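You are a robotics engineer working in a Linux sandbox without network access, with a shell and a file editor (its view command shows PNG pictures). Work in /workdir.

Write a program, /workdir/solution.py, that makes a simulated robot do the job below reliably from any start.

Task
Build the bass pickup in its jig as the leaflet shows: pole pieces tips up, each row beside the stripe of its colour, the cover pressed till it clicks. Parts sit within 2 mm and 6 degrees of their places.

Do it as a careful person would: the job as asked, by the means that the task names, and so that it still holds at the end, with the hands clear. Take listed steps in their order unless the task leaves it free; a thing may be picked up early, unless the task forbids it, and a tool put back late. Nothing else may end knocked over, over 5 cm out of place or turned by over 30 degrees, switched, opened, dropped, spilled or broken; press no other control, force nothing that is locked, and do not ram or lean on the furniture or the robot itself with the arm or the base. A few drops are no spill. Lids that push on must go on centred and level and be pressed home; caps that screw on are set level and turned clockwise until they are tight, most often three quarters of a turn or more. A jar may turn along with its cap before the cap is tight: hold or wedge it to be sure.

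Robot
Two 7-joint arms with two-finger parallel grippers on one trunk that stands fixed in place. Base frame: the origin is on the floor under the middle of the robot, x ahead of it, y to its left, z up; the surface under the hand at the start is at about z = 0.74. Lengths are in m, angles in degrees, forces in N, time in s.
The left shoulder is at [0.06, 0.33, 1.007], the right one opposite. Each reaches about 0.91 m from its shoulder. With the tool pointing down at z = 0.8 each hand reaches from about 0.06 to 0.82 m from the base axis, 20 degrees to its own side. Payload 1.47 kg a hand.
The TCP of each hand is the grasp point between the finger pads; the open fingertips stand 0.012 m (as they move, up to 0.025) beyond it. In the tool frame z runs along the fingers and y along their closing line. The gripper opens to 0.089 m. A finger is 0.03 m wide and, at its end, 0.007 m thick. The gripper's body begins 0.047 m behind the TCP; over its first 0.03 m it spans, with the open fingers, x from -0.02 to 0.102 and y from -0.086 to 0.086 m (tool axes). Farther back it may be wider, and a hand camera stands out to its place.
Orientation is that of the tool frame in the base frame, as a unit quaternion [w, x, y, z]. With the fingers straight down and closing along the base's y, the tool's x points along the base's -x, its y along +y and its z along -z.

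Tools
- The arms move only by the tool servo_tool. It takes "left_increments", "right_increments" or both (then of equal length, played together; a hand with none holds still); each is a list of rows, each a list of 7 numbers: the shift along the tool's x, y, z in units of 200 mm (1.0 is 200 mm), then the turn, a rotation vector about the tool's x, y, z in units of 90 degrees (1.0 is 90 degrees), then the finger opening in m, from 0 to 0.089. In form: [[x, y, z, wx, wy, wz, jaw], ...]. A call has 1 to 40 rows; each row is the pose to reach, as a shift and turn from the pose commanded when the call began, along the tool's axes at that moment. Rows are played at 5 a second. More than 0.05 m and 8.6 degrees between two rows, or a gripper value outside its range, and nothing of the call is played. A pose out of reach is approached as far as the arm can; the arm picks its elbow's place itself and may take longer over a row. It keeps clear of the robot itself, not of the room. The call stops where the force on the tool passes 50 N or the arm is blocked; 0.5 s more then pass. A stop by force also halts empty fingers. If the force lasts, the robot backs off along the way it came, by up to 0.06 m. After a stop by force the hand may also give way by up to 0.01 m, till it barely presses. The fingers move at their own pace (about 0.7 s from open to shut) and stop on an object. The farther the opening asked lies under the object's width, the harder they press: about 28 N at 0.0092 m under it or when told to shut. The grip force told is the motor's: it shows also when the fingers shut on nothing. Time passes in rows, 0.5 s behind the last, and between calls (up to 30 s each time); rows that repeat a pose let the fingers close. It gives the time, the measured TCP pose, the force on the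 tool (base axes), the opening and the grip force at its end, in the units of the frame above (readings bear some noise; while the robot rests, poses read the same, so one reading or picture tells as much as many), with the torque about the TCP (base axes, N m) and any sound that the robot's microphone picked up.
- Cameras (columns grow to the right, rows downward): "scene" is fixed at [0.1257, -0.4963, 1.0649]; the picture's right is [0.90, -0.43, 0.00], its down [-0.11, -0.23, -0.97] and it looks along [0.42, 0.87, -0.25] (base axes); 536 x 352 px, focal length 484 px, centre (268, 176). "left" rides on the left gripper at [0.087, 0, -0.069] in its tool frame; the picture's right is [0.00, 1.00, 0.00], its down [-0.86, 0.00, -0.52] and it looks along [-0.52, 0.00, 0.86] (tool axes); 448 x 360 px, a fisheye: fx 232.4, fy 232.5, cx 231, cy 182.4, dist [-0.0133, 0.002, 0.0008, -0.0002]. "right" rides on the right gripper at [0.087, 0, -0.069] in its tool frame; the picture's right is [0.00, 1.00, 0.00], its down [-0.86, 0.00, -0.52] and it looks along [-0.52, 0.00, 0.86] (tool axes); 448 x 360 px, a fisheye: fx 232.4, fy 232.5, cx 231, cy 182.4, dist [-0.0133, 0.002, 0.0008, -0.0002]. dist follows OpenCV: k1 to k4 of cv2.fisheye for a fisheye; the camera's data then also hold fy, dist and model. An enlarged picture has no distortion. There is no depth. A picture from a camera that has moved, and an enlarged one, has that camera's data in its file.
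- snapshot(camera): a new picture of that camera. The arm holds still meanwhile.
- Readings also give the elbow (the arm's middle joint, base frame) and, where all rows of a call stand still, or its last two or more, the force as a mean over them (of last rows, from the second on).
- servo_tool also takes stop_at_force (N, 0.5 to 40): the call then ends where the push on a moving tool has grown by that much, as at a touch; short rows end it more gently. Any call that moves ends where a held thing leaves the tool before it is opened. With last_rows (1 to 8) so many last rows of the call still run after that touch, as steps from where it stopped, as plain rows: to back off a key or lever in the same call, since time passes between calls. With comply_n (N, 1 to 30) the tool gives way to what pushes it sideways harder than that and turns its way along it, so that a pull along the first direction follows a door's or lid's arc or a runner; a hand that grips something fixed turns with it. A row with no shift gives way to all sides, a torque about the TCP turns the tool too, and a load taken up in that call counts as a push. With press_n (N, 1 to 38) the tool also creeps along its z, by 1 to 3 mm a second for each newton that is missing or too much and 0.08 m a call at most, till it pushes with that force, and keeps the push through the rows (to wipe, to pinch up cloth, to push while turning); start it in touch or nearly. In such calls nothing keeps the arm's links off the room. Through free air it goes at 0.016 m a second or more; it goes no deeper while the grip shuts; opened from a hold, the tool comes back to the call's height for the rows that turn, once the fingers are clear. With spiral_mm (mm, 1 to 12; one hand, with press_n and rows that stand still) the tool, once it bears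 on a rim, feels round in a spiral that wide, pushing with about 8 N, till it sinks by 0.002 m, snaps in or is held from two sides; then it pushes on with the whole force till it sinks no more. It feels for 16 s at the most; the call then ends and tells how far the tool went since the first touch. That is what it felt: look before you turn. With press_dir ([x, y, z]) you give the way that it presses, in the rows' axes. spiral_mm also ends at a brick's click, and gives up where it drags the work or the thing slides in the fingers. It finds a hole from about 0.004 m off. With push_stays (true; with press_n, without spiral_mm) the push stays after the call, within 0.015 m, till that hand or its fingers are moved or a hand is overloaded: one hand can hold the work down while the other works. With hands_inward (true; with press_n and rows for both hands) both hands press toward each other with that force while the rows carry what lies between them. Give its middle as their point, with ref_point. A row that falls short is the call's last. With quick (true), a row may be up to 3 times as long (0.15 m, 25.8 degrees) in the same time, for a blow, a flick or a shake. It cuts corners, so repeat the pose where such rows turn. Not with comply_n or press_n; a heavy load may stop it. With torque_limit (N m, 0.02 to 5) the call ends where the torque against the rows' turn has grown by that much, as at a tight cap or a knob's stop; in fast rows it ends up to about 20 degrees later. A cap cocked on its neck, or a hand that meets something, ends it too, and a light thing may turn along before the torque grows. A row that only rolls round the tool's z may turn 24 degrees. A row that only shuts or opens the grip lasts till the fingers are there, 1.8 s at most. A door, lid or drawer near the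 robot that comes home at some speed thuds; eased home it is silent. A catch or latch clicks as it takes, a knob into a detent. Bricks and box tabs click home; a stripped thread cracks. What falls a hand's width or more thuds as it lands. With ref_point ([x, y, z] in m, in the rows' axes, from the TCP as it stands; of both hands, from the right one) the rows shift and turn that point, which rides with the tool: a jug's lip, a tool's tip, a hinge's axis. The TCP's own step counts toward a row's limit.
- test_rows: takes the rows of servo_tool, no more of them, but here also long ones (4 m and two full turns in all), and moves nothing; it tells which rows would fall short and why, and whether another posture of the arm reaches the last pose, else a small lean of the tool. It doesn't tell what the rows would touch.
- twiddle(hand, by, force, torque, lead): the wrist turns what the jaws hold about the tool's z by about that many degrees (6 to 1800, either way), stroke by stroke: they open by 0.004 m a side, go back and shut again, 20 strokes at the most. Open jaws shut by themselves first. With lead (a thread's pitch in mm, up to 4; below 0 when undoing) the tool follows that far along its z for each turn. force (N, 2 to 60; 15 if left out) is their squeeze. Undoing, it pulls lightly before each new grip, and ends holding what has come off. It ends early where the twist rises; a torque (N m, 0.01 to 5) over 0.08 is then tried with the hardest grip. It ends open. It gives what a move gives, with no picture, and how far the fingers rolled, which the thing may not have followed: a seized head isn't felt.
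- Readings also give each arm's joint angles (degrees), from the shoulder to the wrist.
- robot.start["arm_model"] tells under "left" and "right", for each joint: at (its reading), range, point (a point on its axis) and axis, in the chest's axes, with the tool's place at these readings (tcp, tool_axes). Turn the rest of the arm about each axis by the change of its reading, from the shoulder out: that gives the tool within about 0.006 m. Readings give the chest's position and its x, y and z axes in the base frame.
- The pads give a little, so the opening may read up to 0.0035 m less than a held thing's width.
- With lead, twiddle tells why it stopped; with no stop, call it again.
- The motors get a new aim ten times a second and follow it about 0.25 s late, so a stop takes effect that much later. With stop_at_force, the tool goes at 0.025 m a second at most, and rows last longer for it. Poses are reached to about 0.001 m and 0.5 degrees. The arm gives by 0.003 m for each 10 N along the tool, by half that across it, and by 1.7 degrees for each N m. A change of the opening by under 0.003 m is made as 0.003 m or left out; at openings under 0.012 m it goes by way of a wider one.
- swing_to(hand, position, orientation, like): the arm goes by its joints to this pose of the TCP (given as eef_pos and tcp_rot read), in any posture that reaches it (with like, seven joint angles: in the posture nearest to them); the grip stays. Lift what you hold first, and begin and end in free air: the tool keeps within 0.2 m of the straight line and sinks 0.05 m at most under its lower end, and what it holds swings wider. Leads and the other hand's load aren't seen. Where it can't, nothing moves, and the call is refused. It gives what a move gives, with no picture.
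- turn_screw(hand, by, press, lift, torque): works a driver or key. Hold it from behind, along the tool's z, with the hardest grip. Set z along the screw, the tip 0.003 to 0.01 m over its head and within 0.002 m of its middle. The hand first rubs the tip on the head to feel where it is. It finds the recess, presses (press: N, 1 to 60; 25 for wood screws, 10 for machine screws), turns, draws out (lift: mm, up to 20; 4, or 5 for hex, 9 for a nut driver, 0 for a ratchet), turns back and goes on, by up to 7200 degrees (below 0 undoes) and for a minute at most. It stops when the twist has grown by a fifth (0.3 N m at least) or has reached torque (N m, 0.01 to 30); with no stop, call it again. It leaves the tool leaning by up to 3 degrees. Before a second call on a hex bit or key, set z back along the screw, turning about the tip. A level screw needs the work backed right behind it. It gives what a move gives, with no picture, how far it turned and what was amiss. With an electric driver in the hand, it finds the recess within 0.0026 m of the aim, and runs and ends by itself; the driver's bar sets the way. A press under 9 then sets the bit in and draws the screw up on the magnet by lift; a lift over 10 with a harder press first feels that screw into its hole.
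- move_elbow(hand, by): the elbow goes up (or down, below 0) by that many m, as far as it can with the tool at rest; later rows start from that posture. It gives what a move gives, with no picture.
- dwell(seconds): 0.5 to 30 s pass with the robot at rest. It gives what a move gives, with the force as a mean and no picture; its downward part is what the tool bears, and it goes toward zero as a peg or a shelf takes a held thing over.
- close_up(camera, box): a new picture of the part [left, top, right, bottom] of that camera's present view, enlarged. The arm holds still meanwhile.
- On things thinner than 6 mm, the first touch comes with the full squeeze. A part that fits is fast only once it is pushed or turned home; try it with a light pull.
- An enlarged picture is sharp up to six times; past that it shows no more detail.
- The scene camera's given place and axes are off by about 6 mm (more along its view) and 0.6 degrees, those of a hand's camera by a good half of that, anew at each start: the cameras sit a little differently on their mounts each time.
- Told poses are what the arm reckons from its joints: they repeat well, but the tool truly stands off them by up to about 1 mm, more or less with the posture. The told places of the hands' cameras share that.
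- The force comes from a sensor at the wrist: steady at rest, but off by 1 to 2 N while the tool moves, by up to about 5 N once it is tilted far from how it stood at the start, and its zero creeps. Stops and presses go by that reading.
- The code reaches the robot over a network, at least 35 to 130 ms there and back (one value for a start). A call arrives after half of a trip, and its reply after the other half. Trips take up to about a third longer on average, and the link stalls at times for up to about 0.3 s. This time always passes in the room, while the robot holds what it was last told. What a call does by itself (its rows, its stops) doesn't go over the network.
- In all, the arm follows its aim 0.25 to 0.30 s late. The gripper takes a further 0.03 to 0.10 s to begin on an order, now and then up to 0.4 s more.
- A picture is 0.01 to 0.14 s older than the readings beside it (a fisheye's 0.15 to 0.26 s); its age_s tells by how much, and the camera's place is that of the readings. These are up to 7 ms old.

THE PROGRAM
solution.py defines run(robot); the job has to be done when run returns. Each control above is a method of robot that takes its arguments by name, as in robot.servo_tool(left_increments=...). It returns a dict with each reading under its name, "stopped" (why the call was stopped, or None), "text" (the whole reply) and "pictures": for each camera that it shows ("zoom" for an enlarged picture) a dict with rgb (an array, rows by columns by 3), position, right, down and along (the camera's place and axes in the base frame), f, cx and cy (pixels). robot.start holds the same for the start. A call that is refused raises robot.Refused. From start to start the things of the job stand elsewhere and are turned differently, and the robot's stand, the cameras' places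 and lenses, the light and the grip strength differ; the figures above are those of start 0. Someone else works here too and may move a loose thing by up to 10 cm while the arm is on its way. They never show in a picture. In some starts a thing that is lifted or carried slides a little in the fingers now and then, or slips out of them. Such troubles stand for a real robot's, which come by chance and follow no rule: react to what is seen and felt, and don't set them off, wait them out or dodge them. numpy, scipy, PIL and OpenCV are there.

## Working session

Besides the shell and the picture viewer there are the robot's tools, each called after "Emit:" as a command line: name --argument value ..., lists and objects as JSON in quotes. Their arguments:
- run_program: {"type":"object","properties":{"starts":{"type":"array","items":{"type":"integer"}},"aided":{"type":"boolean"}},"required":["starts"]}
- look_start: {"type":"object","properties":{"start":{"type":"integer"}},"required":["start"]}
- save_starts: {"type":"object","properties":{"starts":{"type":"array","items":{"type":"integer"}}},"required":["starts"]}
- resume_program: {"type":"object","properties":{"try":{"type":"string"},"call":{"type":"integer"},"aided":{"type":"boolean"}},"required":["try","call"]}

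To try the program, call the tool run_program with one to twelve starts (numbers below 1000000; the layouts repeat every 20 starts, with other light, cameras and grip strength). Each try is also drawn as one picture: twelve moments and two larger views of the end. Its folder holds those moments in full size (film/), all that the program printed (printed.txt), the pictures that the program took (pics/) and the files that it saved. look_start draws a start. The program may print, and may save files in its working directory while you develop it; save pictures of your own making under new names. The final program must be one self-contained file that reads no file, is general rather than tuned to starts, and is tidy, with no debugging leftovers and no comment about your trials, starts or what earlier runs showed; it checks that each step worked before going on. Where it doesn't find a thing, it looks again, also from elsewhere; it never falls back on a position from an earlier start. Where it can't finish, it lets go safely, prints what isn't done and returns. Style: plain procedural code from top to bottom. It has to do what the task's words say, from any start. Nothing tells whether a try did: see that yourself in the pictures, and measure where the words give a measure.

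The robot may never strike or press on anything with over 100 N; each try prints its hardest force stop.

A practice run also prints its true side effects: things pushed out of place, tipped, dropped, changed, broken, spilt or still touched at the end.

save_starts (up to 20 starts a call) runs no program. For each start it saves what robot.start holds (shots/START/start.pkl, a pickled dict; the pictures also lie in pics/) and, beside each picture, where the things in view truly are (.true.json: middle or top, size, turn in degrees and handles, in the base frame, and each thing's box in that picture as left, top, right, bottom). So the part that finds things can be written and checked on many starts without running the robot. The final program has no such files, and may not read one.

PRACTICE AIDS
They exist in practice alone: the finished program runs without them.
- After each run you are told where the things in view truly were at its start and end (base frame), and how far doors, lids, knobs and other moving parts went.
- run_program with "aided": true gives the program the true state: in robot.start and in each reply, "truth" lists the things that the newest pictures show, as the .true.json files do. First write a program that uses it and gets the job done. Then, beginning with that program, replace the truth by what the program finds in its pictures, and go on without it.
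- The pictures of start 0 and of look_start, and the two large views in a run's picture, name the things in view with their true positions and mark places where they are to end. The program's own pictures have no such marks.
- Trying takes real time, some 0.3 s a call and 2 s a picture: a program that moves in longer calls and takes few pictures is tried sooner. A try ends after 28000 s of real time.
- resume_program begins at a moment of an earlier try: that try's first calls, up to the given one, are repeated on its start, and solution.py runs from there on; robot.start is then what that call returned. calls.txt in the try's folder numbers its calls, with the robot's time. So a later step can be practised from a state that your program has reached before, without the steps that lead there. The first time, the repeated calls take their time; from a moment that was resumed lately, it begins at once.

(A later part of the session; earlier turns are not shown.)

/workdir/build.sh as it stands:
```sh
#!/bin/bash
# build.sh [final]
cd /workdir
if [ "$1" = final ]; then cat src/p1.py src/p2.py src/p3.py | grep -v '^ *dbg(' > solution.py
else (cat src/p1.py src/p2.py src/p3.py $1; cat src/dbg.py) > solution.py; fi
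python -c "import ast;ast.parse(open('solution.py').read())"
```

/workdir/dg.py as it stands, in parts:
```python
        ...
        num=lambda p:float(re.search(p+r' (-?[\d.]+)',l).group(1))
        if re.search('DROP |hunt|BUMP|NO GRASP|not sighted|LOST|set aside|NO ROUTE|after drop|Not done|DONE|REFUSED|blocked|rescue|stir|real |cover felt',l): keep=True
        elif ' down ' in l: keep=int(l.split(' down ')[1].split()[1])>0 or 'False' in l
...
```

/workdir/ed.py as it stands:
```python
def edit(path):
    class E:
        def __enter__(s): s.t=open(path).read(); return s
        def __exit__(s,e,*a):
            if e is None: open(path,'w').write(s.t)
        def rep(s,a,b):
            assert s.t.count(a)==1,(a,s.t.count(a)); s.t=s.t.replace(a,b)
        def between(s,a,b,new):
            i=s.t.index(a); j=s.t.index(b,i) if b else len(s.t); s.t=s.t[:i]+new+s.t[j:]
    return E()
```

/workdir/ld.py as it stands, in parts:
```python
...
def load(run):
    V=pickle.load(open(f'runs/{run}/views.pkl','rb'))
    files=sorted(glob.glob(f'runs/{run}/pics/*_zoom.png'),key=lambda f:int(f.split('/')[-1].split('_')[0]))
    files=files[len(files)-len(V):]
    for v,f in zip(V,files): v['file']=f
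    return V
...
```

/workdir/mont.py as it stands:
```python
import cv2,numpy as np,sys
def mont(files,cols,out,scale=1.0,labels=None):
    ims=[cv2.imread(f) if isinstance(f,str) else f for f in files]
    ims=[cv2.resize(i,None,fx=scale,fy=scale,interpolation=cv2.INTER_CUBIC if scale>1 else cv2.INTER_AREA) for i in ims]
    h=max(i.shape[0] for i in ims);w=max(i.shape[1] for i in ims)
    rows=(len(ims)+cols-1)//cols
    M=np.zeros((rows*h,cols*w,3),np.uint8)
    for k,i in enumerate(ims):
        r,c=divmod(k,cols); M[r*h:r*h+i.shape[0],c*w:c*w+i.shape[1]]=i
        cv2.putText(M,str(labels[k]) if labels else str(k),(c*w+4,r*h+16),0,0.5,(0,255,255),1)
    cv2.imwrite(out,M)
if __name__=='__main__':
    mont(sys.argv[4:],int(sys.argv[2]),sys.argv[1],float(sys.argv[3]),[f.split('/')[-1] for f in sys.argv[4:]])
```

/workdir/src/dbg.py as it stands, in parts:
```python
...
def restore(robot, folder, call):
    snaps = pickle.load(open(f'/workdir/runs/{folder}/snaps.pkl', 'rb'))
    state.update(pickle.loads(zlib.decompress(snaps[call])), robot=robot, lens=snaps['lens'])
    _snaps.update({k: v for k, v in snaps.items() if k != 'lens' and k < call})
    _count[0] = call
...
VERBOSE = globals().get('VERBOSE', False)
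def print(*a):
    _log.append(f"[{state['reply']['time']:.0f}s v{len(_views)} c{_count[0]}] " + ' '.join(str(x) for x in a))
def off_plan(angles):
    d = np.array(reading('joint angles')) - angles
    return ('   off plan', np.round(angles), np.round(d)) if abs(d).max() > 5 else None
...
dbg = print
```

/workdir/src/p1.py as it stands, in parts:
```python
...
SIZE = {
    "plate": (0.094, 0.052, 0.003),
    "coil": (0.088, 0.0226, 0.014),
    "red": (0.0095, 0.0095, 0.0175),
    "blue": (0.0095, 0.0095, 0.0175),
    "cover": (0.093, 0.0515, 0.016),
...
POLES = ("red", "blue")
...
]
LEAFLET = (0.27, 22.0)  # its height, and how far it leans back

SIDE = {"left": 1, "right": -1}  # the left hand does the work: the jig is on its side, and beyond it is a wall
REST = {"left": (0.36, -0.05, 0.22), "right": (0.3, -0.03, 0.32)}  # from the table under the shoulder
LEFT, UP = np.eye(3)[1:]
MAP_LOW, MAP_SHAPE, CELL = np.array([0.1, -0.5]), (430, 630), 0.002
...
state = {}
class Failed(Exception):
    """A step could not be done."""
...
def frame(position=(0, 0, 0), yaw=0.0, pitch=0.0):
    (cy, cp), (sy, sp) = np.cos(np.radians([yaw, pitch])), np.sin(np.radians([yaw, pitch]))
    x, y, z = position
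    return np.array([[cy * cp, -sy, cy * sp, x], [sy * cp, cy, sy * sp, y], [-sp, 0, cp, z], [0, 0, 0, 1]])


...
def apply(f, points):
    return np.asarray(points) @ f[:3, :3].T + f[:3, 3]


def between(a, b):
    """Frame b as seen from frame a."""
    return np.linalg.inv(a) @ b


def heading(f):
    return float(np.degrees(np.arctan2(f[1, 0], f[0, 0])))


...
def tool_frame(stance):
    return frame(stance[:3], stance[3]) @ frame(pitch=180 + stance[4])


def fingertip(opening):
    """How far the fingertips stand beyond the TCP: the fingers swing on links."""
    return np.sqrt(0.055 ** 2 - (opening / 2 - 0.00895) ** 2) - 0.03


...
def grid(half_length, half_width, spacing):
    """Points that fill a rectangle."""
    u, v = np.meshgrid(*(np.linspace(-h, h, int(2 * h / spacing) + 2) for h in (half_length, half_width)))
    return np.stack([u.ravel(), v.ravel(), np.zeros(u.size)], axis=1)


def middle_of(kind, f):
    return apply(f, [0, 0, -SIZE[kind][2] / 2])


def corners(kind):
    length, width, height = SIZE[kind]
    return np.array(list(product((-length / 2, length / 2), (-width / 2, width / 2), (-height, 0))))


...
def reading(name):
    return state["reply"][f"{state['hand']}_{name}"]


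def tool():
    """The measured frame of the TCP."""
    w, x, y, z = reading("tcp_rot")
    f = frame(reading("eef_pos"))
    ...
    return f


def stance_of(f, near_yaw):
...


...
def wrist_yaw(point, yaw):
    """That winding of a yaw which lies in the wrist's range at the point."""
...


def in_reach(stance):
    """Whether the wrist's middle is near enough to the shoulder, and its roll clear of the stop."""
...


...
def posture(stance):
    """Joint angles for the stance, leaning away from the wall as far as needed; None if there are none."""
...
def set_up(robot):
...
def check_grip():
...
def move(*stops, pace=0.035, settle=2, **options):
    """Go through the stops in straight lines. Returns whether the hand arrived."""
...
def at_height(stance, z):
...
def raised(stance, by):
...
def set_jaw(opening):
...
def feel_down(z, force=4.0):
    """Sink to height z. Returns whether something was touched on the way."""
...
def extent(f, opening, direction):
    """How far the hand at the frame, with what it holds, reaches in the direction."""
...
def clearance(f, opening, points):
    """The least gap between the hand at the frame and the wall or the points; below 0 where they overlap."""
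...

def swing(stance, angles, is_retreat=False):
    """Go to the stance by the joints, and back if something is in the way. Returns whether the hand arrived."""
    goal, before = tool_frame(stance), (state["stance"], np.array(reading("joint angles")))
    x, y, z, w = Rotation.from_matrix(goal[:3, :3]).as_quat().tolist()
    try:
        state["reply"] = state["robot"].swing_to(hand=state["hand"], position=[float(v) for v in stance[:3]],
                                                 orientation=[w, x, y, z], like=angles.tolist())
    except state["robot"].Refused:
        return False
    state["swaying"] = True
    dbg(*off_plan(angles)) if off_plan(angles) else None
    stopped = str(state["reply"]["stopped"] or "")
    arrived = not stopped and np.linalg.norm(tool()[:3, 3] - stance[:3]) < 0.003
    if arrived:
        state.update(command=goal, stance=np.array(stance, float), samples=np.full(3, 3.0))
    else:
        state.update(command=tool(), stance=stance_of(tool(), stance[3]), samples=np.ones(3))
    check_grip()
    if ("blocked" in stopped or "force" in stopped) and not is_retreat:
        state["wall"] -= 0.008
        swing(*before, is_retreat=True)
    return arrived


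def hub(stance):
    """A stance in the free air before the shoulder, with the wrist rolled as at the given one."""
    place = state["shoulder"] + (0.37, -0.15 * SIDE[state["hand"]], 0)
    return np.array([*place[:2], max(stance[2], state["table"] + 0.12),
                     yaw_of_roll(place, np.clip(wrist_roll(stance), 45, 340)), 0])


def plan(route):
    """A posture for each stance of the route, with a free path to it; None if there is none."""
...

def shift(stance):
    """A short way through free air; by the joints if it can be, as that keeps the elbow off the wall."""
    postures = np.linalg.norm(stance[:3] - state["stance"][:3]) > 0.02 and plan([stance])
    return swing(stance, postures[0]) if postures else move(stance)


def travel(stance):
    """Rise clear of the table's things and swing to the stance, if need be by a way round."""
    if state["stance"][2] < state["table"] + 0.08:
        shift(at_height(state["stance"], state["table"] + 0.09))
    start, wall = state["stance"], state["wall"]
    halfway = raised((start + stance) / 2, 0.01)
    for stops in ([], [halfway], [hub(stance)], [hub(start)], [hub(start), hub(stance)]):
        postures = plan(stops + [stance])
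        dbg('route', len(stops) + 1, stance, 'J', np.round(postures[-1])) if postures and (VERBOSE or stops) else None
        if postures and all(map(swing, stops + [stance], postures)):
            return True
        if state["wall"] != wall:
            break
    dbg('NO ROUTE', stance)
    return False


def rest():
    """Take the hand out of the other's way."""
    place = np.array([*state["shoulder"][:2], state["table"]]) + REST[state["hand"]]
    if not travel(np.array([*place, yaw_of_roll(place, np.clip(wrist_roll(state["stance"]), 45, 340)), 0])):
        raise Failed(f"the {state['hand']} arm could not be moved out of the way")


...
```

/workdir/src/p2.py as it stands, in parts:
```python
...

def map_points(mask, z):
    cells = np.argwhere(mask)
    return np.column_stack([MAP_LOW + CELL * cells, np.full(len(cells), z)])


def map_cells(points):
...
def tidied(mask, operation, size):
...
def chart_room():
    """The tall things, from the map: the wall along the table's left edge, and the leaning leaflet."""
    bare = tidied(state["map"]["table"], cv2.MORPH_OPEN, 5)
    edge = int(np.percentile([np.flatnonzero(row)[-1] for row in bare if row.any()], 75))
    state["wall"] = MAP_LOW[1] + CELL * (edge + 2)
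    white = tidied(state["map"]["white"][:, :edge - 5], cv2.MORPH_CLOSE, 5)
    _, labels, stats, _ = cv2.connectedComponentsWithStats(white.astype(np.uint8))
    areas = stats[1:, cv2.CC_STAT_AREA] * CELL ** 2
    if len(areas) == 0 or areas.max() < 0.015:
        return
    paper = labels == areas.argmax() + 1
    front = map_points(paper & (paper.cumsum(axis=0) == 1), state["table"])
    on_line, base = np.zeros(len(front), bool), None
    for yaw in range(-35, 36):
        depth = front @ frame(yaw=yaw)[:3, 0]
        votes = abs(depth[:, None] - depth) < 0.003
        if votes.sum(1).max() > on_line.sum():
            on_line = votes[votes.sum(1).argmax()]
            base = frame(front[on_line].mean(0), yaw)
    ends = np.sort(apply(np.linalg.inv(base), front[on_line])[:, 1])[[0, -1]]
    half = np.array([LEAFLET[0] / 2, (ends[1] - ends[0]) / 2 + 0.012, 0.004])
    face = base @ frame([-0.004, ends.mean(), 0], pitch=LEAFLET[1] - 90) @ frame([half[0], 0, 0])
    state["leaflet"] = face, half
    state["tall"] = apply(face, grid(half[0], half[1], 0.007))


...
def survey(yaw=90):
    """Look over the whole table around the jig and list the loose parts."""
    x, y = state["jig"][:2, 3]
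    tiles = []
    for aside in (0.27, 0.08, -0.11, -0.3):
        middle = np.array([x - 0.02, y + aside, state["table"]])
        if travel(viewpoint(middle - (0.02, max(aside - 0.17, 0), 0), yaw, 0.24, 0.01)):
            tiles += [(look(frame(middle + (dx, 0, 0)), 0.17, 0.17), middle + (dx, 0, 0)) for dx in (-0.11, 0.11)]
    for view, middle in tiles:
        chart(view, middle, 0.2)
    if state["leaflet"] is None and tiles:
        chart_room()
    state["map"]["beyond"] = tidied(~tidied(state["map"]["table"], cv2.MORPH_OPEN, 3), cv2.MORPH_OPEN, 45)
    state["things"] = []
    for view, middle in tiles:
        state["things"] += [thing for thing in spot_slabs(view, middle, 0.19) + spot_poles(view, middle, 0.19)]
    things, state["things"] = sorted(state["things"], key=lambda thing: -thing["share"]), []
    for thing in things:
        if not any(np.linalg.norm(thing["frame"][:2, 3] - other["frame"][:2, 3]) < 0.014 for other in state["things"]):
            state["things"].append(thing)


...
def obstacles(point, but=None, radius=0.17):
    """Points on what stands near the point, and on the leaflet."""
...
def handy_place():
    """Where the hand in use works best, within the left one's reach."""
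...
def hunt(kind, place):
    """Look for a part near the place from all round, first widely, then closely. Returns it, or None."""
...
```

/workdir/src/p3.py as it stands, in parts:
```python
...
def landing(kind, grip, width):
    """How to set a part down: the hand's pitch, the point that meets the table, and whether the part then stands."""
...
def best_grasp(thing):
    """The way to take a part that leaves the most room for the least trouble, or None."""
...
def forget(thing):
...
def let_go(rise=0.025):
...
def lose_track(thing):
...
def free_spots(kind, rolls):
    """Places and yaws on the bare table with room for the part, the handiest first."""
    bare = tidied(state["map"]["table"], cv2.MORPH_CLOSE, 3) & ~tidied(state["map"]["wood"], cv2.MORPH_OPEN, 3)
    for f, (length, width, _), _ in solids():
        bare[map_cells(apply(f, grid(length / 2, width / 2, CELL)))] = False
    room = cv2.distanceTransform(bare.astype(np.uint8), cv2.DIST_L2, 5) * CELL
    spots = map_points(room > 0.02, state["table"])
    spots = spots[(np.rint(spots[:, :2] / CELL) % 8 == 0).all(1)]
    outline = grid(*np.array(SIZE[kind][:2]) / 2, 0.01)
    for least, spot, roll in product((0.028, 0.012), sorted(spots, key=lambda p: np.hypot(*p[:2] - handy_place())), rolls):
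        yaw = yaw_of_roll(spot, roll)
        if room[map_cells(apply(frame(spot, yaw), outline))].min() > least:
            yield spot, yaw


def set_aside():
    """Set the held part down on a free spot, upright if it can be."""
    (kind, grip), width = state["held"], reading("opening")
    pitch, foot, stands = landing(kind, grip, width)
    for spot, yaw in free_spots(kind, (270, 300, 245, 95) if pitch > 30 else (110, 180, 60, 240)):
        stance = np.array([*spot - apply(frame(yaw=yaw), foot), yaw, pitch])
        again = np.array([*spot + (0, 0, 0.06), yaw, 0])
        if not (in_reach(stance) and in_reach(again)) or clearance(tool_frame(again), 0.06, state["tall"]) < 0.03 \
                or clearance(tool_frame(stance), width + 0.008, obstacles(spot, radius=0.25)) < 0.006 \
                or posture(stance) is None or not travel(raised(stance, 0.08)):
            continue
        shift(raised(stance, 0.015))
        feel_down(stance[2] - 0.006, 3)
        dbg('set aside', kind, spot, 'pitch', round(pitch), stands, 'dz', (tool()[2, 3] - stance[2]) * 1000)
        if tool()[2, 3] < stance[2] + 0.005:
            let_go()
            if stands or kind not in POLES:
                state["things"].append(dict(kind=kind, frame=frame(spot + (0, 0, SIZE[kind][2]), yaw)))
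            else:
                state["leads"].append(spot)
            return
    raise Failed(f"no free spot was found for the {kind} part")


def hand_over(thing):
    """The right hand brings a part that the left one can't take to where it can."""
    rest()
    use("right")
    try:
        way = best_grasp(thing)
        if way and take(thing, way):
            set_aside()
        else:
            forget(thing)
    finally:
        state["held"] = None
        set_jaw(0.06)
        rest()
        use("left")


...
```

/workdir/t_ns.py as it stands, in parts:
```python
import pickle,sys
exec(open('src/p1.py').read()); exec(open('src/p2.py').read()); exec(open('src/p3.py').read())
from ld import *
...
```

```bash
cd /workdir && python dg.py 032 150 | grep -v ' down \| held \|second look' | head -150
```

```text
== 032_start3
  [70s v17 c56] DROP plate put_in 0.83 [-35.6 9.9 71.4]
  [80s v18 c62] inspect plate [0. 0. 0.] -0.0 coloured 0.0 share 0.0
  [114s v26 c87] hunt fit [601.2 244.4 759. ] tilt 19 yaw -106 TRUE err [ 0.2 -0.6 -2. ] tilt 19 yaw -106.0
  [132s v26 c98] set aside plate [0.448 0.256 0.740] pitch -19 False dz -0.637
  [182s v32 c141] DROP coil put_in 0.65 [ -0.4 -11.1 73.9]
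  [213s v36 c167] DROP coil put_in 0.61 [ -0.6 -28.6 89.5]
  [223s v37 c173] inspect coil [-0.206 -0.285 0.000] -0.14 coloured 0.0 share 0.41
  [257s v45 c198] hunt fit [503.5 194.7 748.7] tilt 0 yaw 69 TRUE err [0.5 0.7 1.7] tilt 0 yaw 69.0
  [302s v49 c235] DROP red put_in 0.11 [ 28.9 -10.8 95.9]
  [338s v54 c265] DROP red put_in 0.5 [ 9.3 -10.6 66.4]
  [347s v55 c271] inspect red [-0.349 -0.143 0. ] 0.0 coloured 0.0 share 0.45
  [381s v63 c296] hunt fit [561.1 163.2 783.4] tilt 98 yaw 135 TRUE err [1.1 0.2 1.4] tilt 90 yaw -133.0
  [403s v63 c307] set aside red [0.48 0.192 0.740] pitch 70 True dz -1.136
  [463s v69 c352] DROP red put_in 0.7 [ -9.2 -10.8 79.7]
  [493s v73 c378] DROP red put_in 0.76 [-14.0 -37.5 97.0]
  [502s v74 c384] inspect red [-0.788 0.131 0. ] -0.0 coloured 0.0 share 0.48
  [537s v82 c409] hunt fit [510.7 167.9 746.1] tilt 92 yaw -121 TRUE err [0.7 0.9 1.1] tilt 90 yaw -32.0
  [561s v82 c421] set aside red [0.48 0.176 0.740] pitch 70 True dz -1.303
  [615s v88 c465] DROP blue put_in 0.91 [-4.4 12.8 98.3]
  [625s v89 c471] inspect blue [0. 0. 0.] -0.0 coloured 0.0 share 0.0
  [658s v97 c496] hunt fit [575.5 177.2 782.8] tilt 91 yaw 68 TRUE err [0.5 0.2 0.8] tilt 90 yaw -24.0
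  [678s v97 c507] set aside blue [0.48 0.176 0.740] pitch 70 True dz -0.254
  [736s v104 c555] DROP blue put_in 0.85 [31.9 -7.9 97.8]
  [748s v105 c561] inspect blue [0. 0. 0.] -0.0 coloured 0.0 share 0.0
  [764s v109 c574] hunt blue 4 [593.7 202.1 773.5] tilt 36 yaw -149 TRUE err [2.7 2.1 1.5] tilt 0 yaw -56.0 merit 0.14
  [812s v115 c614] DROP blue put_in 0.81 [24.4 -0.2 98.5]
  [822s v116 c620] inspect blue [0. 0. 0.] -0.0 coloured 0.0 share 0.0
  [858s v124 c645] hunt fit [564.2 62.7 745.9] tilt 93 yaw -80 TRUE err [0.2 1.7 0.9] tilt 90 yaw 9.0
  [874s v124 c654] REFUSED swing_to {'position': ([0.469, 0.165, 0.845]), 'like': ([ 86.91 , 24.784, -38.128, 134.299, -67.228, 61.936, 148.79 ])} it fo
  [877s v124 c655] REFUSED swing_to {'position': ([0.469, 0.165, 0.845]), 'like': ([ 86.91 , 24.784, -38.128, 134.299, -67.228, 61.936, 148.79 ])} it fo
  [882s v124 c657] REFUSED swing_to {'position': ([0.469, 0.165, 0.845]), 'like': ([ 86.91 , 24.784, -38.128, 134.299, -67.228, 61.936, 148.79 ])} it fo
  [882s v124 c657] NO ROUTE [ 0.469 0.165 0.844 224.880 70. ]
  [889s v124 c660] set aside blue [0.48 0.16 0.740] pitch 70 True dz -0.942
  [964s v140 c720] hunt blue 4 [615.1 129.9 749.3] tilt 59 yaw -1 TRUE err [ 24.1 -31.1 -22.7] tilt 0 yaw 149.0 merit 0.14
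  [985s v144 c732] hunt blue 4 [357.9 67.6 752.6] tilt 124 yaw -135 TRUE err [-233.1 -93.4 -19.4] tilt 0 yaw 149.0 merit 0.0
  [1005s v148 c744] hunt blue 4 [ 685.6 -135.3 783.6] tilt 121 yaw 17 TRUE err [-5.4 15.7 38.6] tilt 90 yaw 124.0 merit 0.15
  [1025s v152 c756] hunt blue 4 [ 357.4 -134.5 754.5] tilt 133 yaw -165 TRUE err [-333.6 16.5 9.5] tilt 90 yaw 124.0 merit 0.0
  [1051s v156 c769] hunt blue 4 [495.4 265.5 753.3] tilt 115 yaw -149 TRUE err [-95.6 65.5 -18.7] tilt 0 yaw -56.0 merit -0.04
  [1076s v160 c784] hunt blue 4 [357.5 273.9 752.4] tilt 125 yaw -139 TRUE err [-233.5 73.9 -19.6] tilt 0 yaw -56.0 merit 0.01
  [1113s v168 c808] hunt fit [ 690.8 -150. 745.7] tilt 90 yaw 31 TRUE err [-0.2 1. 0.7] tilt 90 yaw 124.0
  [1113s v168 c808] NO GRASP blue [ 0.698 -0.145 0.745]
  [1149s v168 c820] NO ROUTE [ 0.660 -0.168 0.830 -148.631 0. ]
  [1183s v184 c854] Not done: blue pole 4, cover; no blue part could be found and taken.
  [1188s v184 c855] real 1648 views 184
== 032_start6
  [71s v18 c60] DROP plate put_in 0.59 [-0.4 -0.1 34.8]
  [80s v19 c66] inspect plate [-2.109 0.555 -0. ] -1.11 coloured 1.0 share 0.73
  [112s v27 c91] hunt fit [579.1 222. 764.1] tilt 0 yaw -91 TRUE err [ 1.1 -0. -2.9] tilt 2 yaw -91.0
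  [123s v27 c98] LOST plate 0.044 [0.578 0.222 0.805]
  [127s v28 c104] inspect plate [1.217 0.488 0. ] -0.27 coloured 1.0 share 0.23
  [160s v36 c129] hunt fit [574. 224. 764.2] tilt 0 yaw 97 TRUE err [ 1. -0. -2.8] tilt 2 yaw -83.0
  [202s v40 c165] DROP coil put_in 0.62 [-78.3 -14.2 90.1]
  [211s v41 c171] inspect coil [-0.691 0.067 -0. ] 0.47 coloured 0.0 share 0.49
  [244s v49 c196] hunt fit [566. 316. 755.6] tilt 18 yaw 154 TRUE err [1. 0. 1.6] tilt 17 yaw 154.0
  [262s v49 c207] set aside coil [0.48 0.352 0.740] pitch -8 True dz 0.680
  [308s v55 c247] DROP coil take 0.16 [-130.6 -99.362 25.6]
  [350s v63 c276] hunt fit [480. 349.3 750.4] tilt 20 yaw 4 TRUE err [ 1. -1.7 3.4] tilt 0 yaw -176.0
  [370s v63 c286] set aside coil [0.464 0.288 0.740] pitch 0 True dz -0.258
  [444s v73 c355] DROP red put_in 0.88 [17.1 -1.4 98.3]
  [454s v74 c361] inspect red [-1.408 -0.164 -0. ] 0.0 coloured 0.0 share 0.28
  [487s v82 c386] hunt fit [589.9 177.6 786.8] tilt 0 yaw 0 TRUE err [ 0.9 -0.4 0.8] tilt 0 yaw 122.0
  [530s v87 c426] DROP red put_in 0.83 [ 9.66 -10.7 63.3]
  [566s v91 c453] DROP red put_in 0.41 [ 21.1 -11.8 87.8]
  [575s v92 c459] inspect red [-0.284 -0.117 -0. ] 0.0 coloured 0.16 share 0.27
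  [607s v100 c484] hunt fit [566.3 192.1 782.8] tilt 90 yaw -78 TRUE err [0.3 0.1 0.8] tilt 90 yaw -170.0
  [620s v100 c492] REFUSED swing_to {'position': ([0.473, 0.198, 0.853]), 'like': ([ 86.934, 22.909, -41.67 , 136.186, -66.911, 62.187, 148.213])} it fo
  [630s v100 c496] set aside red [0.48 0.208 0.740] pitch 70 True dz -0.411
  [682s v106 c539] DROP blue put_in 0.71 [-12.7 -36.4 96.8]
  [691s v107 c545] inspect blue [0. 0. 0.] 0.0 coloured 0.0 share 0.0
  [724s v115 c570] hunt fit [515.9 227.7 745.6] tilt 90 yaw -179 TRUE err [ 0.9 -0.3 0.6] tilt 90 yaw 90.0
  [724s v115 c570] NO GRASP blue [0.507 0.227 0.745]
  [774s v121 c612] DROP blue take 0.19 [113.8 0.9 53.6]
  [812s v129 c640] hunt fit [592.8 96.5 745.9] tilt 92 yaw -17 TRUE err [0.8 0.5 0.9] tilt 90 yaw 73.0
  [830s v129 c651] set aside blue [0.48 0.192 0.740] pitch 0 False dz -0.360
  [868s v137 c679] hunt fit [479.6 193. 745.5] tilt 90 yaw -87 TRUE err [0.6 0. 0.5] tilt 90 yaw 2.0
  [885s v137 c688] REFUSED swing_to {'position': ([0.455, 0.211, 0.845]), 'like': ([ 89.02 , 22.42 , -42.732, 139.113, -65.783, 62.445, 150.359])} it fo
  [889s v137 c689] REFUSED swing_to {'position': ([0.455, 0.211, 0.845]), 'like': ([ 89.02 , 22.42 , -42.732, 139.113, -65.783, 62.445, 150.359])} it fo
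  [894s v137 c691] REFUSED swing_to {'position': ([0.455, 0.211, 0.845]), 'like': ([ 89.02 , 22.42 , -42.732, 139.113, -65.783, 62.445, 150.359])} it fo
  [894s v137 c691] NO ROUTE [ 0.454 0.211 0.845 230.299 70. ]
  [894s v137 c691] REFUSED swing_to {'position': ([0.454, 0.195, 0.845]), 'like': ([ 89.938, 22.761, -41.986, 138.395, -66.006, 62.375, 150.125])} it fo
  [901s v137 c695] set aside blue [0.464 0.208 0.740] pitch 70 True dz -1.021
  [915s v138 c703] not sighted blue [0.506 0.226 0.758]
  [950s v146 c728] hunt fit [516.1 227.6 745.6] tilt 91 yaw -180 TRUE err [ 1.1 -0.4 0.6] tilt 90 yaw 90.0
  [970s v146 c739] set aside blue [0.48 0.256 0.740] pitch 0 False dz -0.560
  [1008s v154 c767] hunt fit [479.8 255.7 745.9] tilt 92 yaw 99 TRUE err [ 0.8 -0.3 0.9] tilt 90 yaw 10.0
  [1031s v154 c779] set aside blue [0.448 0.272 0.740] pitch 70 True dz -1.025
  [1100s v165 c842] DROP blue take 0.92 [ -16.598 -114.6 86.3]
  [1142s v173 c870] hunt fit [472.3 240.5 745.6] tilt 90 yaw 60 TRUE err [ 1.3 -0.5 0.6] tilt 90 yaw 148.0
  [1164s v173 c882] set aside blue [0.48 0.224 0.740] pitch 70 True dz -1.652
  [1218s v179 c926] DROP blue put_in 0.1 [ 62.0 -38.3 91.8]
  [1226s v180 c932] inspect blue [0. 0. 0.] 0.0 coloured 0.0 share 0.0
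  [1259s v188 c957] hunt fit [479.4 156.8 745.8] tilt 91 yaw -2 TRUE err [ 0.4 -0.2 0.8] tilt 90 yaw -92.0
  [1282s v188 c969] set aside blue [0.48 0.224 0.740] pitch 70 True dz -0.911
  [1342s v196 c1021] DROP cover put_in 0.47 [ 0.1 -0.3 60.965 ]
  [1362s v197 c1037] cover felt 0.6
  [1365s v198 c1040] DONE
  [1368s v198 c1041] real 1922 views 198
== 032_start12
  [62s v16 c47] first look plate [0.557 0.348 0.747 ] moved 0.005 [0.552 0.345 0.756] share 1.0
  [70s v17 c56] DROP plate put_in 0.41 [-94.3 66.019 74.6]
  [82s v18 c62] inspect plate [-1.283 -0.002 0. ] 0.13 coloured 0.0 share 0.12
  [117s v26 c87] hunt fit [507.6 333. 742.8] tilt 0 yaw 118 TRUE err [ 0.6 0. -2.2] tilt 0 yaw -61.0
  [117s v26 c87] NO GRASP plate [0.507 0.333 0.744]
  [145s v35 c110] NO GRASP plate [0.507 0.333 0.743]
  [170s v44 c131] NO GRASP plate [0.507 0.333 0.743]
  [204s v54 c158] BUMP 9.129
  [242s v62 c185] hunt fit [507.6 333.1 742.4] tilt 0 yaw 118 TRUE err [ 0.6 0.1 -2.6] tilt 0 yaw -61.0
  [242s v62 c185] NO GRASP plate [0.507 0.333 0.743]
  [247s v62 c187] Not done: base plate, first coil, second coil, red pole 1, red pole 2, red pole 3, red pole 4, blue pole 1, blue pole 2, blue pole 3, 
  [248s v62 c188] real 312 views 62
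== 032_start16
  [74s v17 c57] DROP plate put_in 0.65 [-0.0 -0.2 50.325 ]
  [110s v21 c85] set aside coil [0.32 0.208 0.740] pitch 0 True dz 0.117
  [126s v23 c101] DROP coil put_in 0.66 [-25.1 -43.6 90.4]
  [135s v24 c107] inspect coil [-0.320 0.119 -0. ] 0.47 coloured 0.0 share 0.37
  [169s v32 c132] hunt fit [344.4 208.9 748.4] tilt 0 yaw 49 TRUE err [ 0.4 -0.1 1.4] tilt 180 yaw -131.0
  [219s v36 c170] set aside coil [0.336 0.224 0.740] pitch 0 True dz -0.082
  [240s v39 c190] DROP coil put_in 0.26 [ 0.0 11.8 61.8]
  [271s v43 c216] DROP red put_in 0.4 [-6.6 51.2 94.2]
  [281s v44 c222] inspect red [1.108 0.254 0. ] -0.0 coloured 0.0 share 0.48
  [318s v52 c248] hunt fit [531.1 154.8 746.1] tilt 95 yaw 143 TRUE err [ 1.1 -1.2 1.1] tilt 90 yaw -128.0
  [343s v52 c260] set aside red [0.32 0.24 0.740] pitch 70 True dz -0.738
  [348s v52 c264] NO ROUTE [ 0.356 0.157 0.843 60. 0. ]
  [348s v52 c264] not sighted red [0.338 0.127 0.758]
  [385s v60 c289] hunt fit [338.5 127. 749.3] tilt 0 yaw 0 TRUE err [ 0.5 -1. 0.3] tilt 0 yaw 135.0
  [428s v64 c325] DROP red put_in 0.81 [-26.492 -27.9 97.5]
  [437s v65 c331] inspect red [ 0.783 -0.124 0. ] 0.0 coloured 0.0 share 0.28
  [455s v69 c344] hunt red 4 [435.9 306.8 789.2] tilt 125 yaw 62 TRUE err [-26.1 -30.2 44.2] tilt 90 yaw 150.0 merit -0.04
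  [508s v76 c388] DROP red put_in 0.29 [ 92.1 -35.3 96.9]
  [552s v85 c419] hunt fit [400.2 49.2 745.9] tilt 93 yaw -1 TRUE err [ 0.2 -0.8 0.9] tilt 90 yaw -91.0
  [568s v85 c428] REFUSED swing_to {'position': ([0.322, 0.104, 0.845]), 'like': ([134.491, 17.981, -56.954, 149.486, -61.1 , 63.852, 153.387])} it foun
  [570s v85 c429] REFUSED swing_to {'position': ([0.322, 0.104, 0.845]), 'like': ([134.491, 17.981, -56.954, 149.486, -61.1 , 63.852, 153.387])} it foun
  [572s v85 c431] REFUSED swing_to {'position': ([0.322, 0.104, 0.845]), 'like': ([134.491, 17.981, -56.954, 149.486, -61.1 , 63.852, 153.387])} it foun
  [572s v85 c431] NO ROUTE [ 0.322 0.104 0.844 206.732 70. ]
  [581s v85 c435] set aside red [0.32 0.24 0.740] pitch 70 True dz -0.911
  [585s v85 c439] NO ROUTE [ 0.328 0.274 0.843 75.950 0. ]
  [585s v85 c439] not sighted red [0.32 0.24 0.758]
  [624s v93 c464] hunt fit [319.2 237.7 749.1] tilt 0 yaw 0 TRUE err [ 0.2 -0.3 0.1] tilt 0 yaw -34.0
  [684s v107 c519] not sighted red [0.457 0.328 0.758]
  [720s v115 c544] hunt fit [463. 336.4 745.6] tilt 91 yaw -121 TRUE err [ 1. -0.6 0.6] tilt 90 yaw 150.0
  [744s v115 c556] set aside red [0.336 0.16 0.740] pitch 70 True dz -1.202
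  [766s v117 c573] DROP red put_in 0.49 [ 29.5 -11.0 85.7]
  [775s v118 c579] inspect red [0. 0. 0.] -0.0 coloured 0.05 share 0.0
  [810s v126 c604] hunt fit [417.2 139.1 782.8] tilt 94 yaw -23 TRUE err [-0.8 0.1 0.8] tilt 90 yaw 64.0
  [824s v126 c612] REFUSED swing_to {'position': ([0.32 , 0.103, 0.846]), 'like': ([135.45 , 17.904, -57.327, 149.397, -60.472, 64.205, 153.123])} it fo
  [827s v126 c613] REFUSED swing_to {'position': ([0.32 , 0.103, 0.846]), 'like': ([135.45 , 17.904, -57.327, 149.397, -60.472, 64.205, 153.123])} it fo
  [829s v126 c614] REFUSED swing_to {'position': ([0.32 , 0.103, 0.846]), 'like': ([135.45 , 17.904, -57.327, 149.397, -60.472, 64.205, 153.123])} it fo
  [833s v126 c616] REFUSED swing_to {'position': ([0.32 , 0.103, 0.846]), 'like': ([135.45 , 17.904, -57.327, 149.397, -60.472, 64.205, 153.123])} it fo
  [833s v126 c616] NO ROUTE [ 0.319 0.103 0.845 206.732 70. ]
```

```bash
cd /workdir && python dg.py 032_start16 150 | grep -v ' down \| held \|second look\|REFUSED' | tail -n +33 | head -50; grep -A12 "1113s v168 c808" runs/032_start3/log.txt | tail -22 | cut -c1-200 | grep -v dwell; python - <<'EOF'
import pickle
s=pickle.load(open('/workdir/runs/032_start3/state.pkl','rb')); print(s['leaflet'])
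EOF
```

```text
  [841s v126 c620] set aside red [0.32 0.24 0.740] pitch 70 True dz -0.965
  [846s v126 c624] NO ROUTE [ 0.328 0.274 0.843 75.950 0. ]
  [846s v126 c624] not sighted red [0.32 0.24 0.758]
  [884s v134 c649] hunt fit [318.8 237.4 749.3] tilt 0 yaw -0 TRUE err [-0.2 -0.6 0.3] tilt 0 yaw 126.0
  [926s v138 c685] DROP blue put_in 0.95 [29.3 16.113 99.0]
  [936s v139 c691] inspect blue [0. 0. 0.] -0.0 coloured 0.0 share 0.0
  [954s v143 c704] hunt blue 4 [468.5 143.1 757.8] tilt 99 yaw 8 TRUE err [ 0.5 -0.9 0.8] tilt 90 yaw 101.0 merit 0.38
  [971s v147 c716] hunt fit [468.5 142.9 758. ] tilt 95 yaw 14 TRUE err [ 0.5 -1.1 1. ] tilt 90 yaw 101.0
  [995s v147 c728] set aside blue [0.336 0.16 0.740] pitch 70 True dz -0.932
  [1049s v153 c772] DROP blue put_in 0.47 [148.2 25.8 94.7]
  [1091s v161 c800] hunt fit [414.6 20.2 745.5] tilt 89 yaw -25 TRUE err [0.6 0.2 0.5] tilt 90 yaw 63.0
  [1105s v161 c808] NO ROUTE [ 0.324 0.212 0.844 224.031 70. ]
  [1113s v161 c812] NO ROUTE [ 0.322 0.104 0.844 206.732 70. ]
  [1122s v161 c816] set aside blue [0.32 0.208 0.740] pitch 70 True dz -0.409
  [1127s v161 c820] NO ROUTE [ 0.332 0.240 0.843 69.905 0. ]
  [1127s v161 c820] not sighted blue [0.32 0.208 0.758]
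  [1165s v169 c845] hunt fit [318. 205.1 749.2] tilt 0 yaw 0 TRUE err [-0. -0.9 0.2] tilt 0 yaw 69.0
  [1206s v173 c878] LOST blue 0.0 [0.336 0.157 0.775]
  [1242s v181 c906] hunt fit [329. 240.2 749.1] tilt 0 yaw 0 TRUE err [ 1. -0.8 0.1] tilt 0 yaw 70.0
  [1256s v181 c916] DROP blue put_in 0.73 [-9.1 12.4 79.1]
  [1264s v182 c922] inspect blue [ 0. -0. 0.] -0.0 coloured 0.0 share 0.0
  [1283s v186 c935] hunt blue 4 [465.5 167.2 757.9] tilt 102 yaw -105 TRUE err [1.5 0.2 0.9] tilt 90 yaw 159.0 merit 0.34
  [1300s v190 c947] hunt fit [465.2 167.1 758.1] tilt 98 yaw -112 TRUE err [1.2 0.1 1.1] tilt 90 yaw 159.0
  [1320s v190 c958] set aside blue [0.336 0.176 0.740] pitch 0 False dz -0.396
  [1357s v198 c986] hunt fit [336. 172. 745.4] tilt 90 yaw 172 TRUE err [ 1. -1. 0.4] tilt 90 yaw -99.0
  [1374s v198 c997] set aside blue [0.336 0.176 0.740] pitch 0 False dz -0.332
  [1410s v206 c1025] hunt fit [335.9 177.1 745.4] tilt 90 yaw 172 TRUE err [ 0.9 -0.9 0.4] tilt 90 yaw -98.0
  [1427s v206 c1036] set aside blue [0.336 0.176 0.740] pitch 0 False dz -0.232
  [1463s v214 c1064] hunt fit [335.7 174.2 745.6] tilt 91 yaw 172 TRUE err [ 0.7 -0.8 0.6] tilt 90 yaw -99.0
  [1480s v214 c1075] set aside blue [0.336 0.176 0.740] pitch 0 False dz -0.532
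  [1516s v222 c1103] hunt fit [336.7 175.3 745.5] tilt 90 yaw 172 TRUE err [ 0.7 -0.7 0.5] tilt 90 yaw -99.0
  [1533s v222 c1114] set aside blue [0.336 0.176 0.740] pitch 0 False dz -0.432
  [1553s v225 c1130] real 2099 views 225
[1113s v168 c808] hunt blue 4 [ 690.8 -150.   745.7] tilt 90 yaw 31 TRUE err [-0.2  1.   0.7] tilt 90 yaw 124.0 merit 0.63
[1113s v168 c808] hunt fit [ 690.8 -150.   745.7] tilt 90 yaw 31 TRUE err [-0.2  1.   0.7] tilt 90 yaw 124.0
[1113s v168 c808] NO GRASP blue [ 0.6983 -0.1454  0.7456]
[1113s v168 c808] route 1 [  0.4199   0.2799   0.9607 117.762    0.    ] J [ 147.   26. -143.  138.   17.   64.  -69.]
[1113s v168 c809]     swing_to [0.4195, 0.2804, 0.9608] stopped: None J [141.5, 27.7, -138.7, 137.7, 19.9, 65.0, -71.4] F [-0.5, 0.7, 0.2] []
[1118s v168 c809]    off plan [ 147.   26. -143.  138.   17.   64.  -69.] [-5.  2.  4.  0.  3.  1. -3.]
[1118s v168 c809] way stance [   0.6976   -0.1458    0.7668 -148.6315    0.    ] least 0.0095 width 0.0095 opening 0.0175 square 0.0 cost 0.0006 sink 0.003 gap 0.027 merit 0.0044
[1118s v168 c810]     servo_tool [0.3602, -0.3599, 1.06] stopped: None J [-38.2, -38.8, 23.2, 132.2, 14.1, 84.4, -150.5] F [0.6, 0.5, -0.1] []
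[1119s v168 c810] route 1 [   0.6609   -0.1682    0.8307 -148.6315    0.    ] J [ 33.  40. -24.  86.  18.  57. -27.]
[1119s v168 c811]     swing_to [0.6622, -0.1693, 0.8342] stopped: None J [31.7, 39.5, -21.9, 86.2, 16.0, 57.4, -25.5] F [-2.9, -1.4, 6.5] []
[1122s v168 c811] route 2 [   0.6609   -0.1682    0.8307 -148.6315    0.    ] J [ 33.  40. -24.  86.  18.  57. -27.]
[1122s v168 c812]     swing_to [0.5106, -0.2638, 0.955] stopped: None J [102.8, 15.6, -99.5, 120.8, 17.2, 62.7, -85.6] F [0.4, 0.9, -0.3] []
[1125s v168 c813]     swing_to [0.6611, -0.1691, 0.8345] stopped: None J [32.2, 39.4, -22.5, 86.5, 16.5, 57.3, -25.8] F [-2.4, -0.9, 6.4] []
[1127s v168 c813] route 2 [   0.6609   -0.1682    0.8307 -148.6315    0.    ] J [ 33.  40. -24.  86.  18.  57. -27.]
[1127s v168 c814]     swing_to [0.4297, -0.1801, 0.8604] stopped: None J [124.6, 17.3, -103.1, 139.8, 23.2, 46.6, -33.7] F [0.7, 0.7, 0.0] []
[1130s v168 c815]     swing_to [0.662, -0.1693, 0.8339] stopped: None J [31.7, 39.5, -22.0, 86.2, 16.4, 57.4, -25.9] F [-3.4, -1.7, 7.4] []
(array([[ 0.37096095, -0.1391731 , -0.91816057,  0.81697441],
       [ 0.05213516,  0.99026807, -0.12903905,  0.1001802 ],
       [ 0.92718385,  0.        ,  0.37460659,  0.86590291],
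       [ 0.        ,  0.        ,  0.        ,  1.        ]]), array([0.135     , 0.22201178, 0.004     ]))
```

```bash
cd /workdir && python - <<'EOF'
from ed import edit
with edit('src/p1.py') as e:
    e.between('''def swing(stance, angles, is_retreat=False):''','''def hub(stance):''','''def swing(stance, angles, is_retreat=False):
    """Go to the stance by the joints, and back if something is in the way.

    Returns whether the hand arrived; None if the robot knows no such way.
    """
    goal, before = tool_frame(stance), (state["stance"], np.array(reading("joint angles")))
    x, y, z, w = Rotation.from_matrix(goal[:3, :3]).as_quat().tolist()
    try:
        reply = state["robot"].swing_to(hand=state["hand"], position=[float(v) for v in stance[:3]],
                                        orientation=[w, x, y, z], like=angles.tolist())
    except state["robot"].Refused:
        return None
    state.update(reply=reply, swaying=True, command=goal, stance=np.array(stance, float), samples=np.full(3, 3.0))
    dbg(*off_plan(angles)) if off_plan(angles) else None
    state["wall"] -= 0.008 * ("blocked" in str(reply["stopped"]))
    if not reply["stopped"] and np.linalg.norm(tool()[:3, 3] - stance[:3]) < 0.003:
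        check_grip()
        return True
    state.update(command=tool(), stance=stance_of(tool(), stance[3]), samples=np.ones(3))
    check_grip()
    dbg('NOT ARRIVED', stance, tool()[:3, 3], reading('wrist_force'))
    if not is_retreat:
        swing(*before, is_retreat=True)
    return False


''')
    e.between('''def shift(stance):''','''def rest():''','''def shift(stance):
    """A short way through free air; by the joints if it can be, as that keeps the elbow off the wall."""
    postures = np.linalg.norm(stance[:3] - state["stance"][:3]) > 0.02 and plan([stance])
    arrived = swing(stance, postures[0]) if postures else None
    return move(stance) if arrived is None else arrived


def travel(stance):
    """Rise clear of the table's things and swing to the stance, if need be by a way round."""
    if state["stance"][2] < state["table"] + 0.08:
        shift(at_height(state["stance"], state["table"] + 0.09))
    start = state["stance"]
    halfway = raised((start + stance) / 2, 0.01)
    for stops in ([], [halfway], [hub(stance)], [hub(start)], [hub(start), hub(stance)]):
        postures = plan(stops + [stance])
        dbg('route', len(stops) + 1, stance, 'J', np.round(postures[-1])) if postures and (VERBOSE or stops) else None
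        if postures:
            arrived = next((result for result in map(swing, stops + [stance], postures) if not result), True)
            if arrived is not None:
                return arrived
    dbg('NO ROUTE', stance)
    return False


''')
with edit('src/p2.py') as e:
    e.rep('''    """The tall things, from the map: the wall along the table's left edge, and the leaning leaflet."""
    bare = tidied(state["map"]["table"], cv2.MORPH_OPEN, 5)
''','''    """The tall things, from the map: the wall at the table's left edge, the pedals on the right, the leaflet."""
    large = map_points(state["map"]["beyond"][::6, ::6], 0) * 6 - (*MAP_LOW * 5, 0)
    x, y = (large - state["jig"][:3, 3])[:, :2].T
    state["tall"] = np.vstack([large[(abs(x - 0.1) < 0.15) & (abs(y + 0.42) < 0.12)] + (0, 0, state["table"] + z)
                               for z in (PEDALS / 2, PEDALS)])
    bare = tidied(state["map"]["table"], cv2.MORPH_OPEN, 5)
''')
    e.rep('''    state["tall"] = apply(face, grid(half[0], half[1], 0.007))
''','''    state["tall"] = np.vstack([state["tall"], apply(face, grid(half[0], half[1], 0.007))])
''')
    e.rep('''    if state["leaflet"] is None and tiles:
        chart_room()
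    state["map"]["beyond"] = tidied(~tidied(state["map"]["table"], cv2.MORPH_OPEN, 3), cv2.MORPH_OPEN, 45)
''','''    state["map"]["beyond"] = tidied(~tidied(state["map"]["table"], cv2.MORPH_OPEN, 3), cv2.MORPH_OPEN, 45)
    if state["leaflet"] is None and tiles:
        chart_room()
''')
    e.rep('''def map_points(mask, z):
    cells = np.argwhere(mask)
''','''def map_points(mask, z, stride=1):
    cells = np.argwhere(mask[::stride, ::stride]) * stride
''')
    e.rep('''map_points(state["map"]["beyond"][::6, ::6], 0) * 6 - (*MAP_LOW * 5, 0)''','''map_points(state["map"]["beyond"], 0, 6)''')
with edit('src/p1.py') as e:
    e.rep('''LEAFLET = (0.27, 22.0)  # its height, and how far it leans back
''','''LEAFLET = (0.27, 22.0)  # its height, and how far it leans back
PEDALS = 0.08  # the height of the pedals that stand beside the work
''')
with edit('src/p3.py') as e:
    e.rep('''    spots = map_points(room > 0.02, state["table"])
    spots = spots[(np.rint(spots[:, :2] / CELL) % 8 == 0).all(1)]
''','''    spots = map_points(room > 0.02, state["table"], 8)
''')
    e.between('''    for spot, yaw in free_spots(kind, (270''','''def hand_over''','''    for spot, yaw in free_spots(kind, (270, 300, 245, 95) if pitch > 30 else (110, 240, 60, 150)):
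        stance = np.array([*spot - apply(frame(yaw=yaw), foot), yaw, pitch])
        upright = np.array([*stance[:2], state["table"] + 0.09, yaw, 0])
        if not (in_reach(stance) and in_reach(upright)) or clearance(tool_frame(upright), 0.06, state["tall"]) < 0.03 \\
                or clearance(tool_frame(stance), width + 0.008, obstacles(spot, radius=0.25)) < 0.006 \\
                or posture(stance) is None or not travel(upright):
            continue
        if move(at_height(stance, upright[2] - 0.02)) and shift(raised(stance, 0.015)):
            feel_down(stance[2] - 0.006, 3)
        dbg('set aside', kind, spot, 'pitch', round(pitch), stands, 'dz', (tool()[2, 3] - stance[2]) * 1000, reading('joint angles'))
        if tool()[2, 3] < stance[2] + 0.005:
            let_go()
            if stands or kind not in POLES:
                state["things"].append(dict(kind=kind, frame=frame(spot + (0, 0, SIZE[kind][2]), yaw)))
            else:
                state["leads"].append(spot)
        move(at_height(stance, upright[2] - 0.02), upright)
        if not state["held"]:
            return
    raise Failed(f"no free spot was found for the {kind} part")


''')
EOF
sed -i "s/DROP |hunt|BUMP/DROP |NOT ARR|drag|hunt|BUMP/" dg.py
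cat > t_ped.py <<'EOF'
import pickle,sys
exec(open('src/p1.py').read()); exec(open('src/p2.py').read())
from mont import mont
ims=[];lab=[]
for run in ('031_start8','031_start14','031_start15','029_start4','029_start5','030_start7'):
    state.update(pickle.load(open(f'runs/{run}/state.pkl','rb'))); 
    chart_room(); m=state['map']
    im=np.zeros((*MAP_SHAPE,3),np.uint8); im[m['table']]=(150,100,60); im[m['wood']]=(60,140,200); im[m['beyond']]=(70,70,70)
    u,v=map_cells(state['tall']); 
    for d in range(4): im[(u+d//2).clip(0,429),(v+d%2).clip(0,629)]=(0,0,255)
    ims.append(np.ascontiguousarray(im[::-1,::-1])); lab.append(run)
mont(ims,3,'tmp/m.png',0.7,lab)
EOF
python t_ped.py
```

```text
(no output)
```

View /workdir/tmp/m.png

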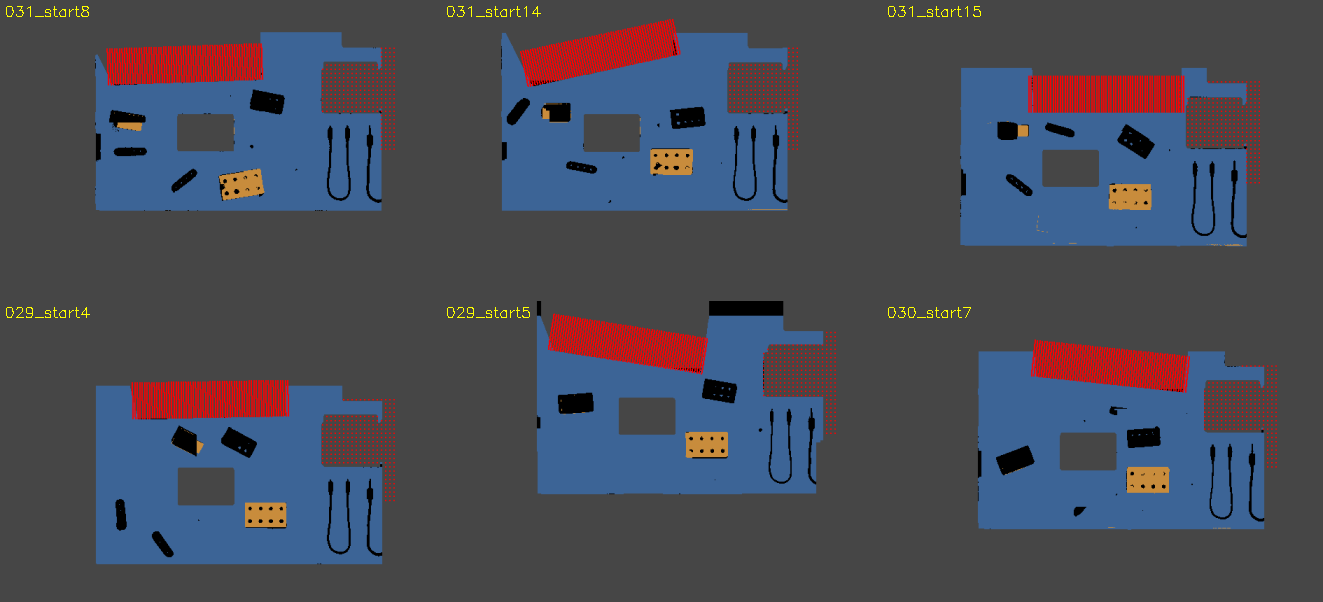

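```bash
cd /workdir && cat src/t6.py; sed -n '85,90p' runs/032_start12/calls.txt | cut -c1-150; python - <<'EOF'
from ed import edit
with edit('src/p1.py') as e:
    e.rep('''    if state["stance"][2] < state["table"] + 0.08:
        shift(at_height(state["stance"], state["table"] + 0.09))
''','''    height = -extent(tool(), state["jaw"], -UP) - state["table"]
    if height < 0.055:
        shift(raised(state["stance"], 0.065 - height))
''')
with edit('src/p3.py') as e:
    e.rep('''        upright = np.array([*stance[:2], state["table"] + 0.09, yaw, 0])
''','''        upright = np.array([*stance[:2], high, yaw, 0])
''')
    e.rep('''    pitch, foot, stands = landing(kind, grip, width)
''','''    pitch, foot, stands = landing(kind, grip, width)
    high = state["table"] + 0.06 + extent(tool_frame(np.zeros(5)), width, -UP)
''')
    e.rep('if move(at_height(stance, upright[2] - 0.02)) and','if move(at_height(stance, high)) and')
    e.rep('move(at_height(stance, upright[2] - 0.02), upright)','move(at_height(stance, high), upright)')
    e.rep('''def hand_over(thing):''','''def drag(thing):
    """Slide a part that can't be gripped where it is toward more room, with the fingertips pressed on it."""
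    kind, f = thing["kind"], thing["frame"]
    body, middle = apply(f, corners(kind)), middle_of(kind, f)
    points = obstacles(middle, thing, 0.22)
    outline = apply(f, grid(SIZE[kind][0] / 2, SIZE[kind][1] / 2, 0.01))

    def room(step):
        gaps = [np.linalg.norm((outline + share * step)[:, None, :2] - points[:, :2], axis=-1).min(initial=0.03)
                for share in (0.3, 1)]
        return sum(gaps) - 0.2 * np.linalg.norm((middle + step)[:2] - handy_place())

    step = max((0.035 * frame(yaw=yaw)[:3, 0] for yaw in range(0, 360, 20)), key=room)
    tip = np.array([*middle[:2], (middle[2] + body[:, 2].max()) / 2])
    for pitch, turn in product((0, 24, -24), (0, 180, 90, 270)):
        stance = np.array([*tip, wrist_yaw(tip, heading(f) + turn), pitch])
        stance[:3] -= tool_frame(stance)[:3, 2] * fingertip(0)
        if in_reach(stance) and clearance(tool_frame(raised(stance, 0.002)), 0, points) > 0 and posture(stance) is not None:
            set_jaw(0)
            if travel(raised(stance, 0.07)) and shift(raised(stance, 0.02)):
                feel_down(stance[2] - 0.002, 4)
                dbg('drag', kind, stance, step, tool()[:3, 3], reading('wrist_force'))
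                move(state["stance"] + (*step, 0, 0), pace=0.005)
                dbg('dragged', tool()[:3, 3], reading('wrist_force'))
                move(raised(state["stance"], 0.03))
            return lose_track(thing)
    forget(thing)


def hand_over(thing):''')
EOF
cat > src/t7.py <<'EOF'
VERBOSE = True
def run(robot):
    set_up(robot)
    restore(robot, '032_start12', 88)
    state['reply'] = robot.start
    state['things'] = [t for t in state['things'] if t['kind'] != 'plate']
    thing = hunt('plate', np.array([0.507, 0.333, 0.75]))
    drag(thing)
    thing = hunt('plate', state['leads'].pop())
    print(best_grasp(thing))
EOF
./build.sh src/t7.py
```

```text
VERBOSE = True
def run(robot):
    restore(robot, '023_start1', 218)
    f = frame([0.5252, 0.0275, 0.755])
    look(f, 0.02, 0.02)
    for o in (0.0135, 0.0095, 0.006, 0):
        state['jaw'] = o
        play([state['stance']] * 2)
        dbg(o, reading('opening'), reading('finger_force'))
        look(f, 0.02, 0.02)
85 115.2 s swing_to
86 116.6 s dwell
87 116.7 s close_up
88 121.1 s swing_to
89 122.3 s servo_tool
90 123.3 s swing_to
```

```bash
cd /workdir && cat > src/t7.py <<'EOF'
VERBOSE = True
def run(robot):
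    restore(robot, '032_start12', 87)
    thing = [t for t in state['things'] if t['kind'] == 'plate'][0]
    drag(thing)
    thing = hunt('plate', state['leads'].pop())
    print(best_grasp(thing))
EOF
./build.sh src/t7.py
```

```text
(no output)
```

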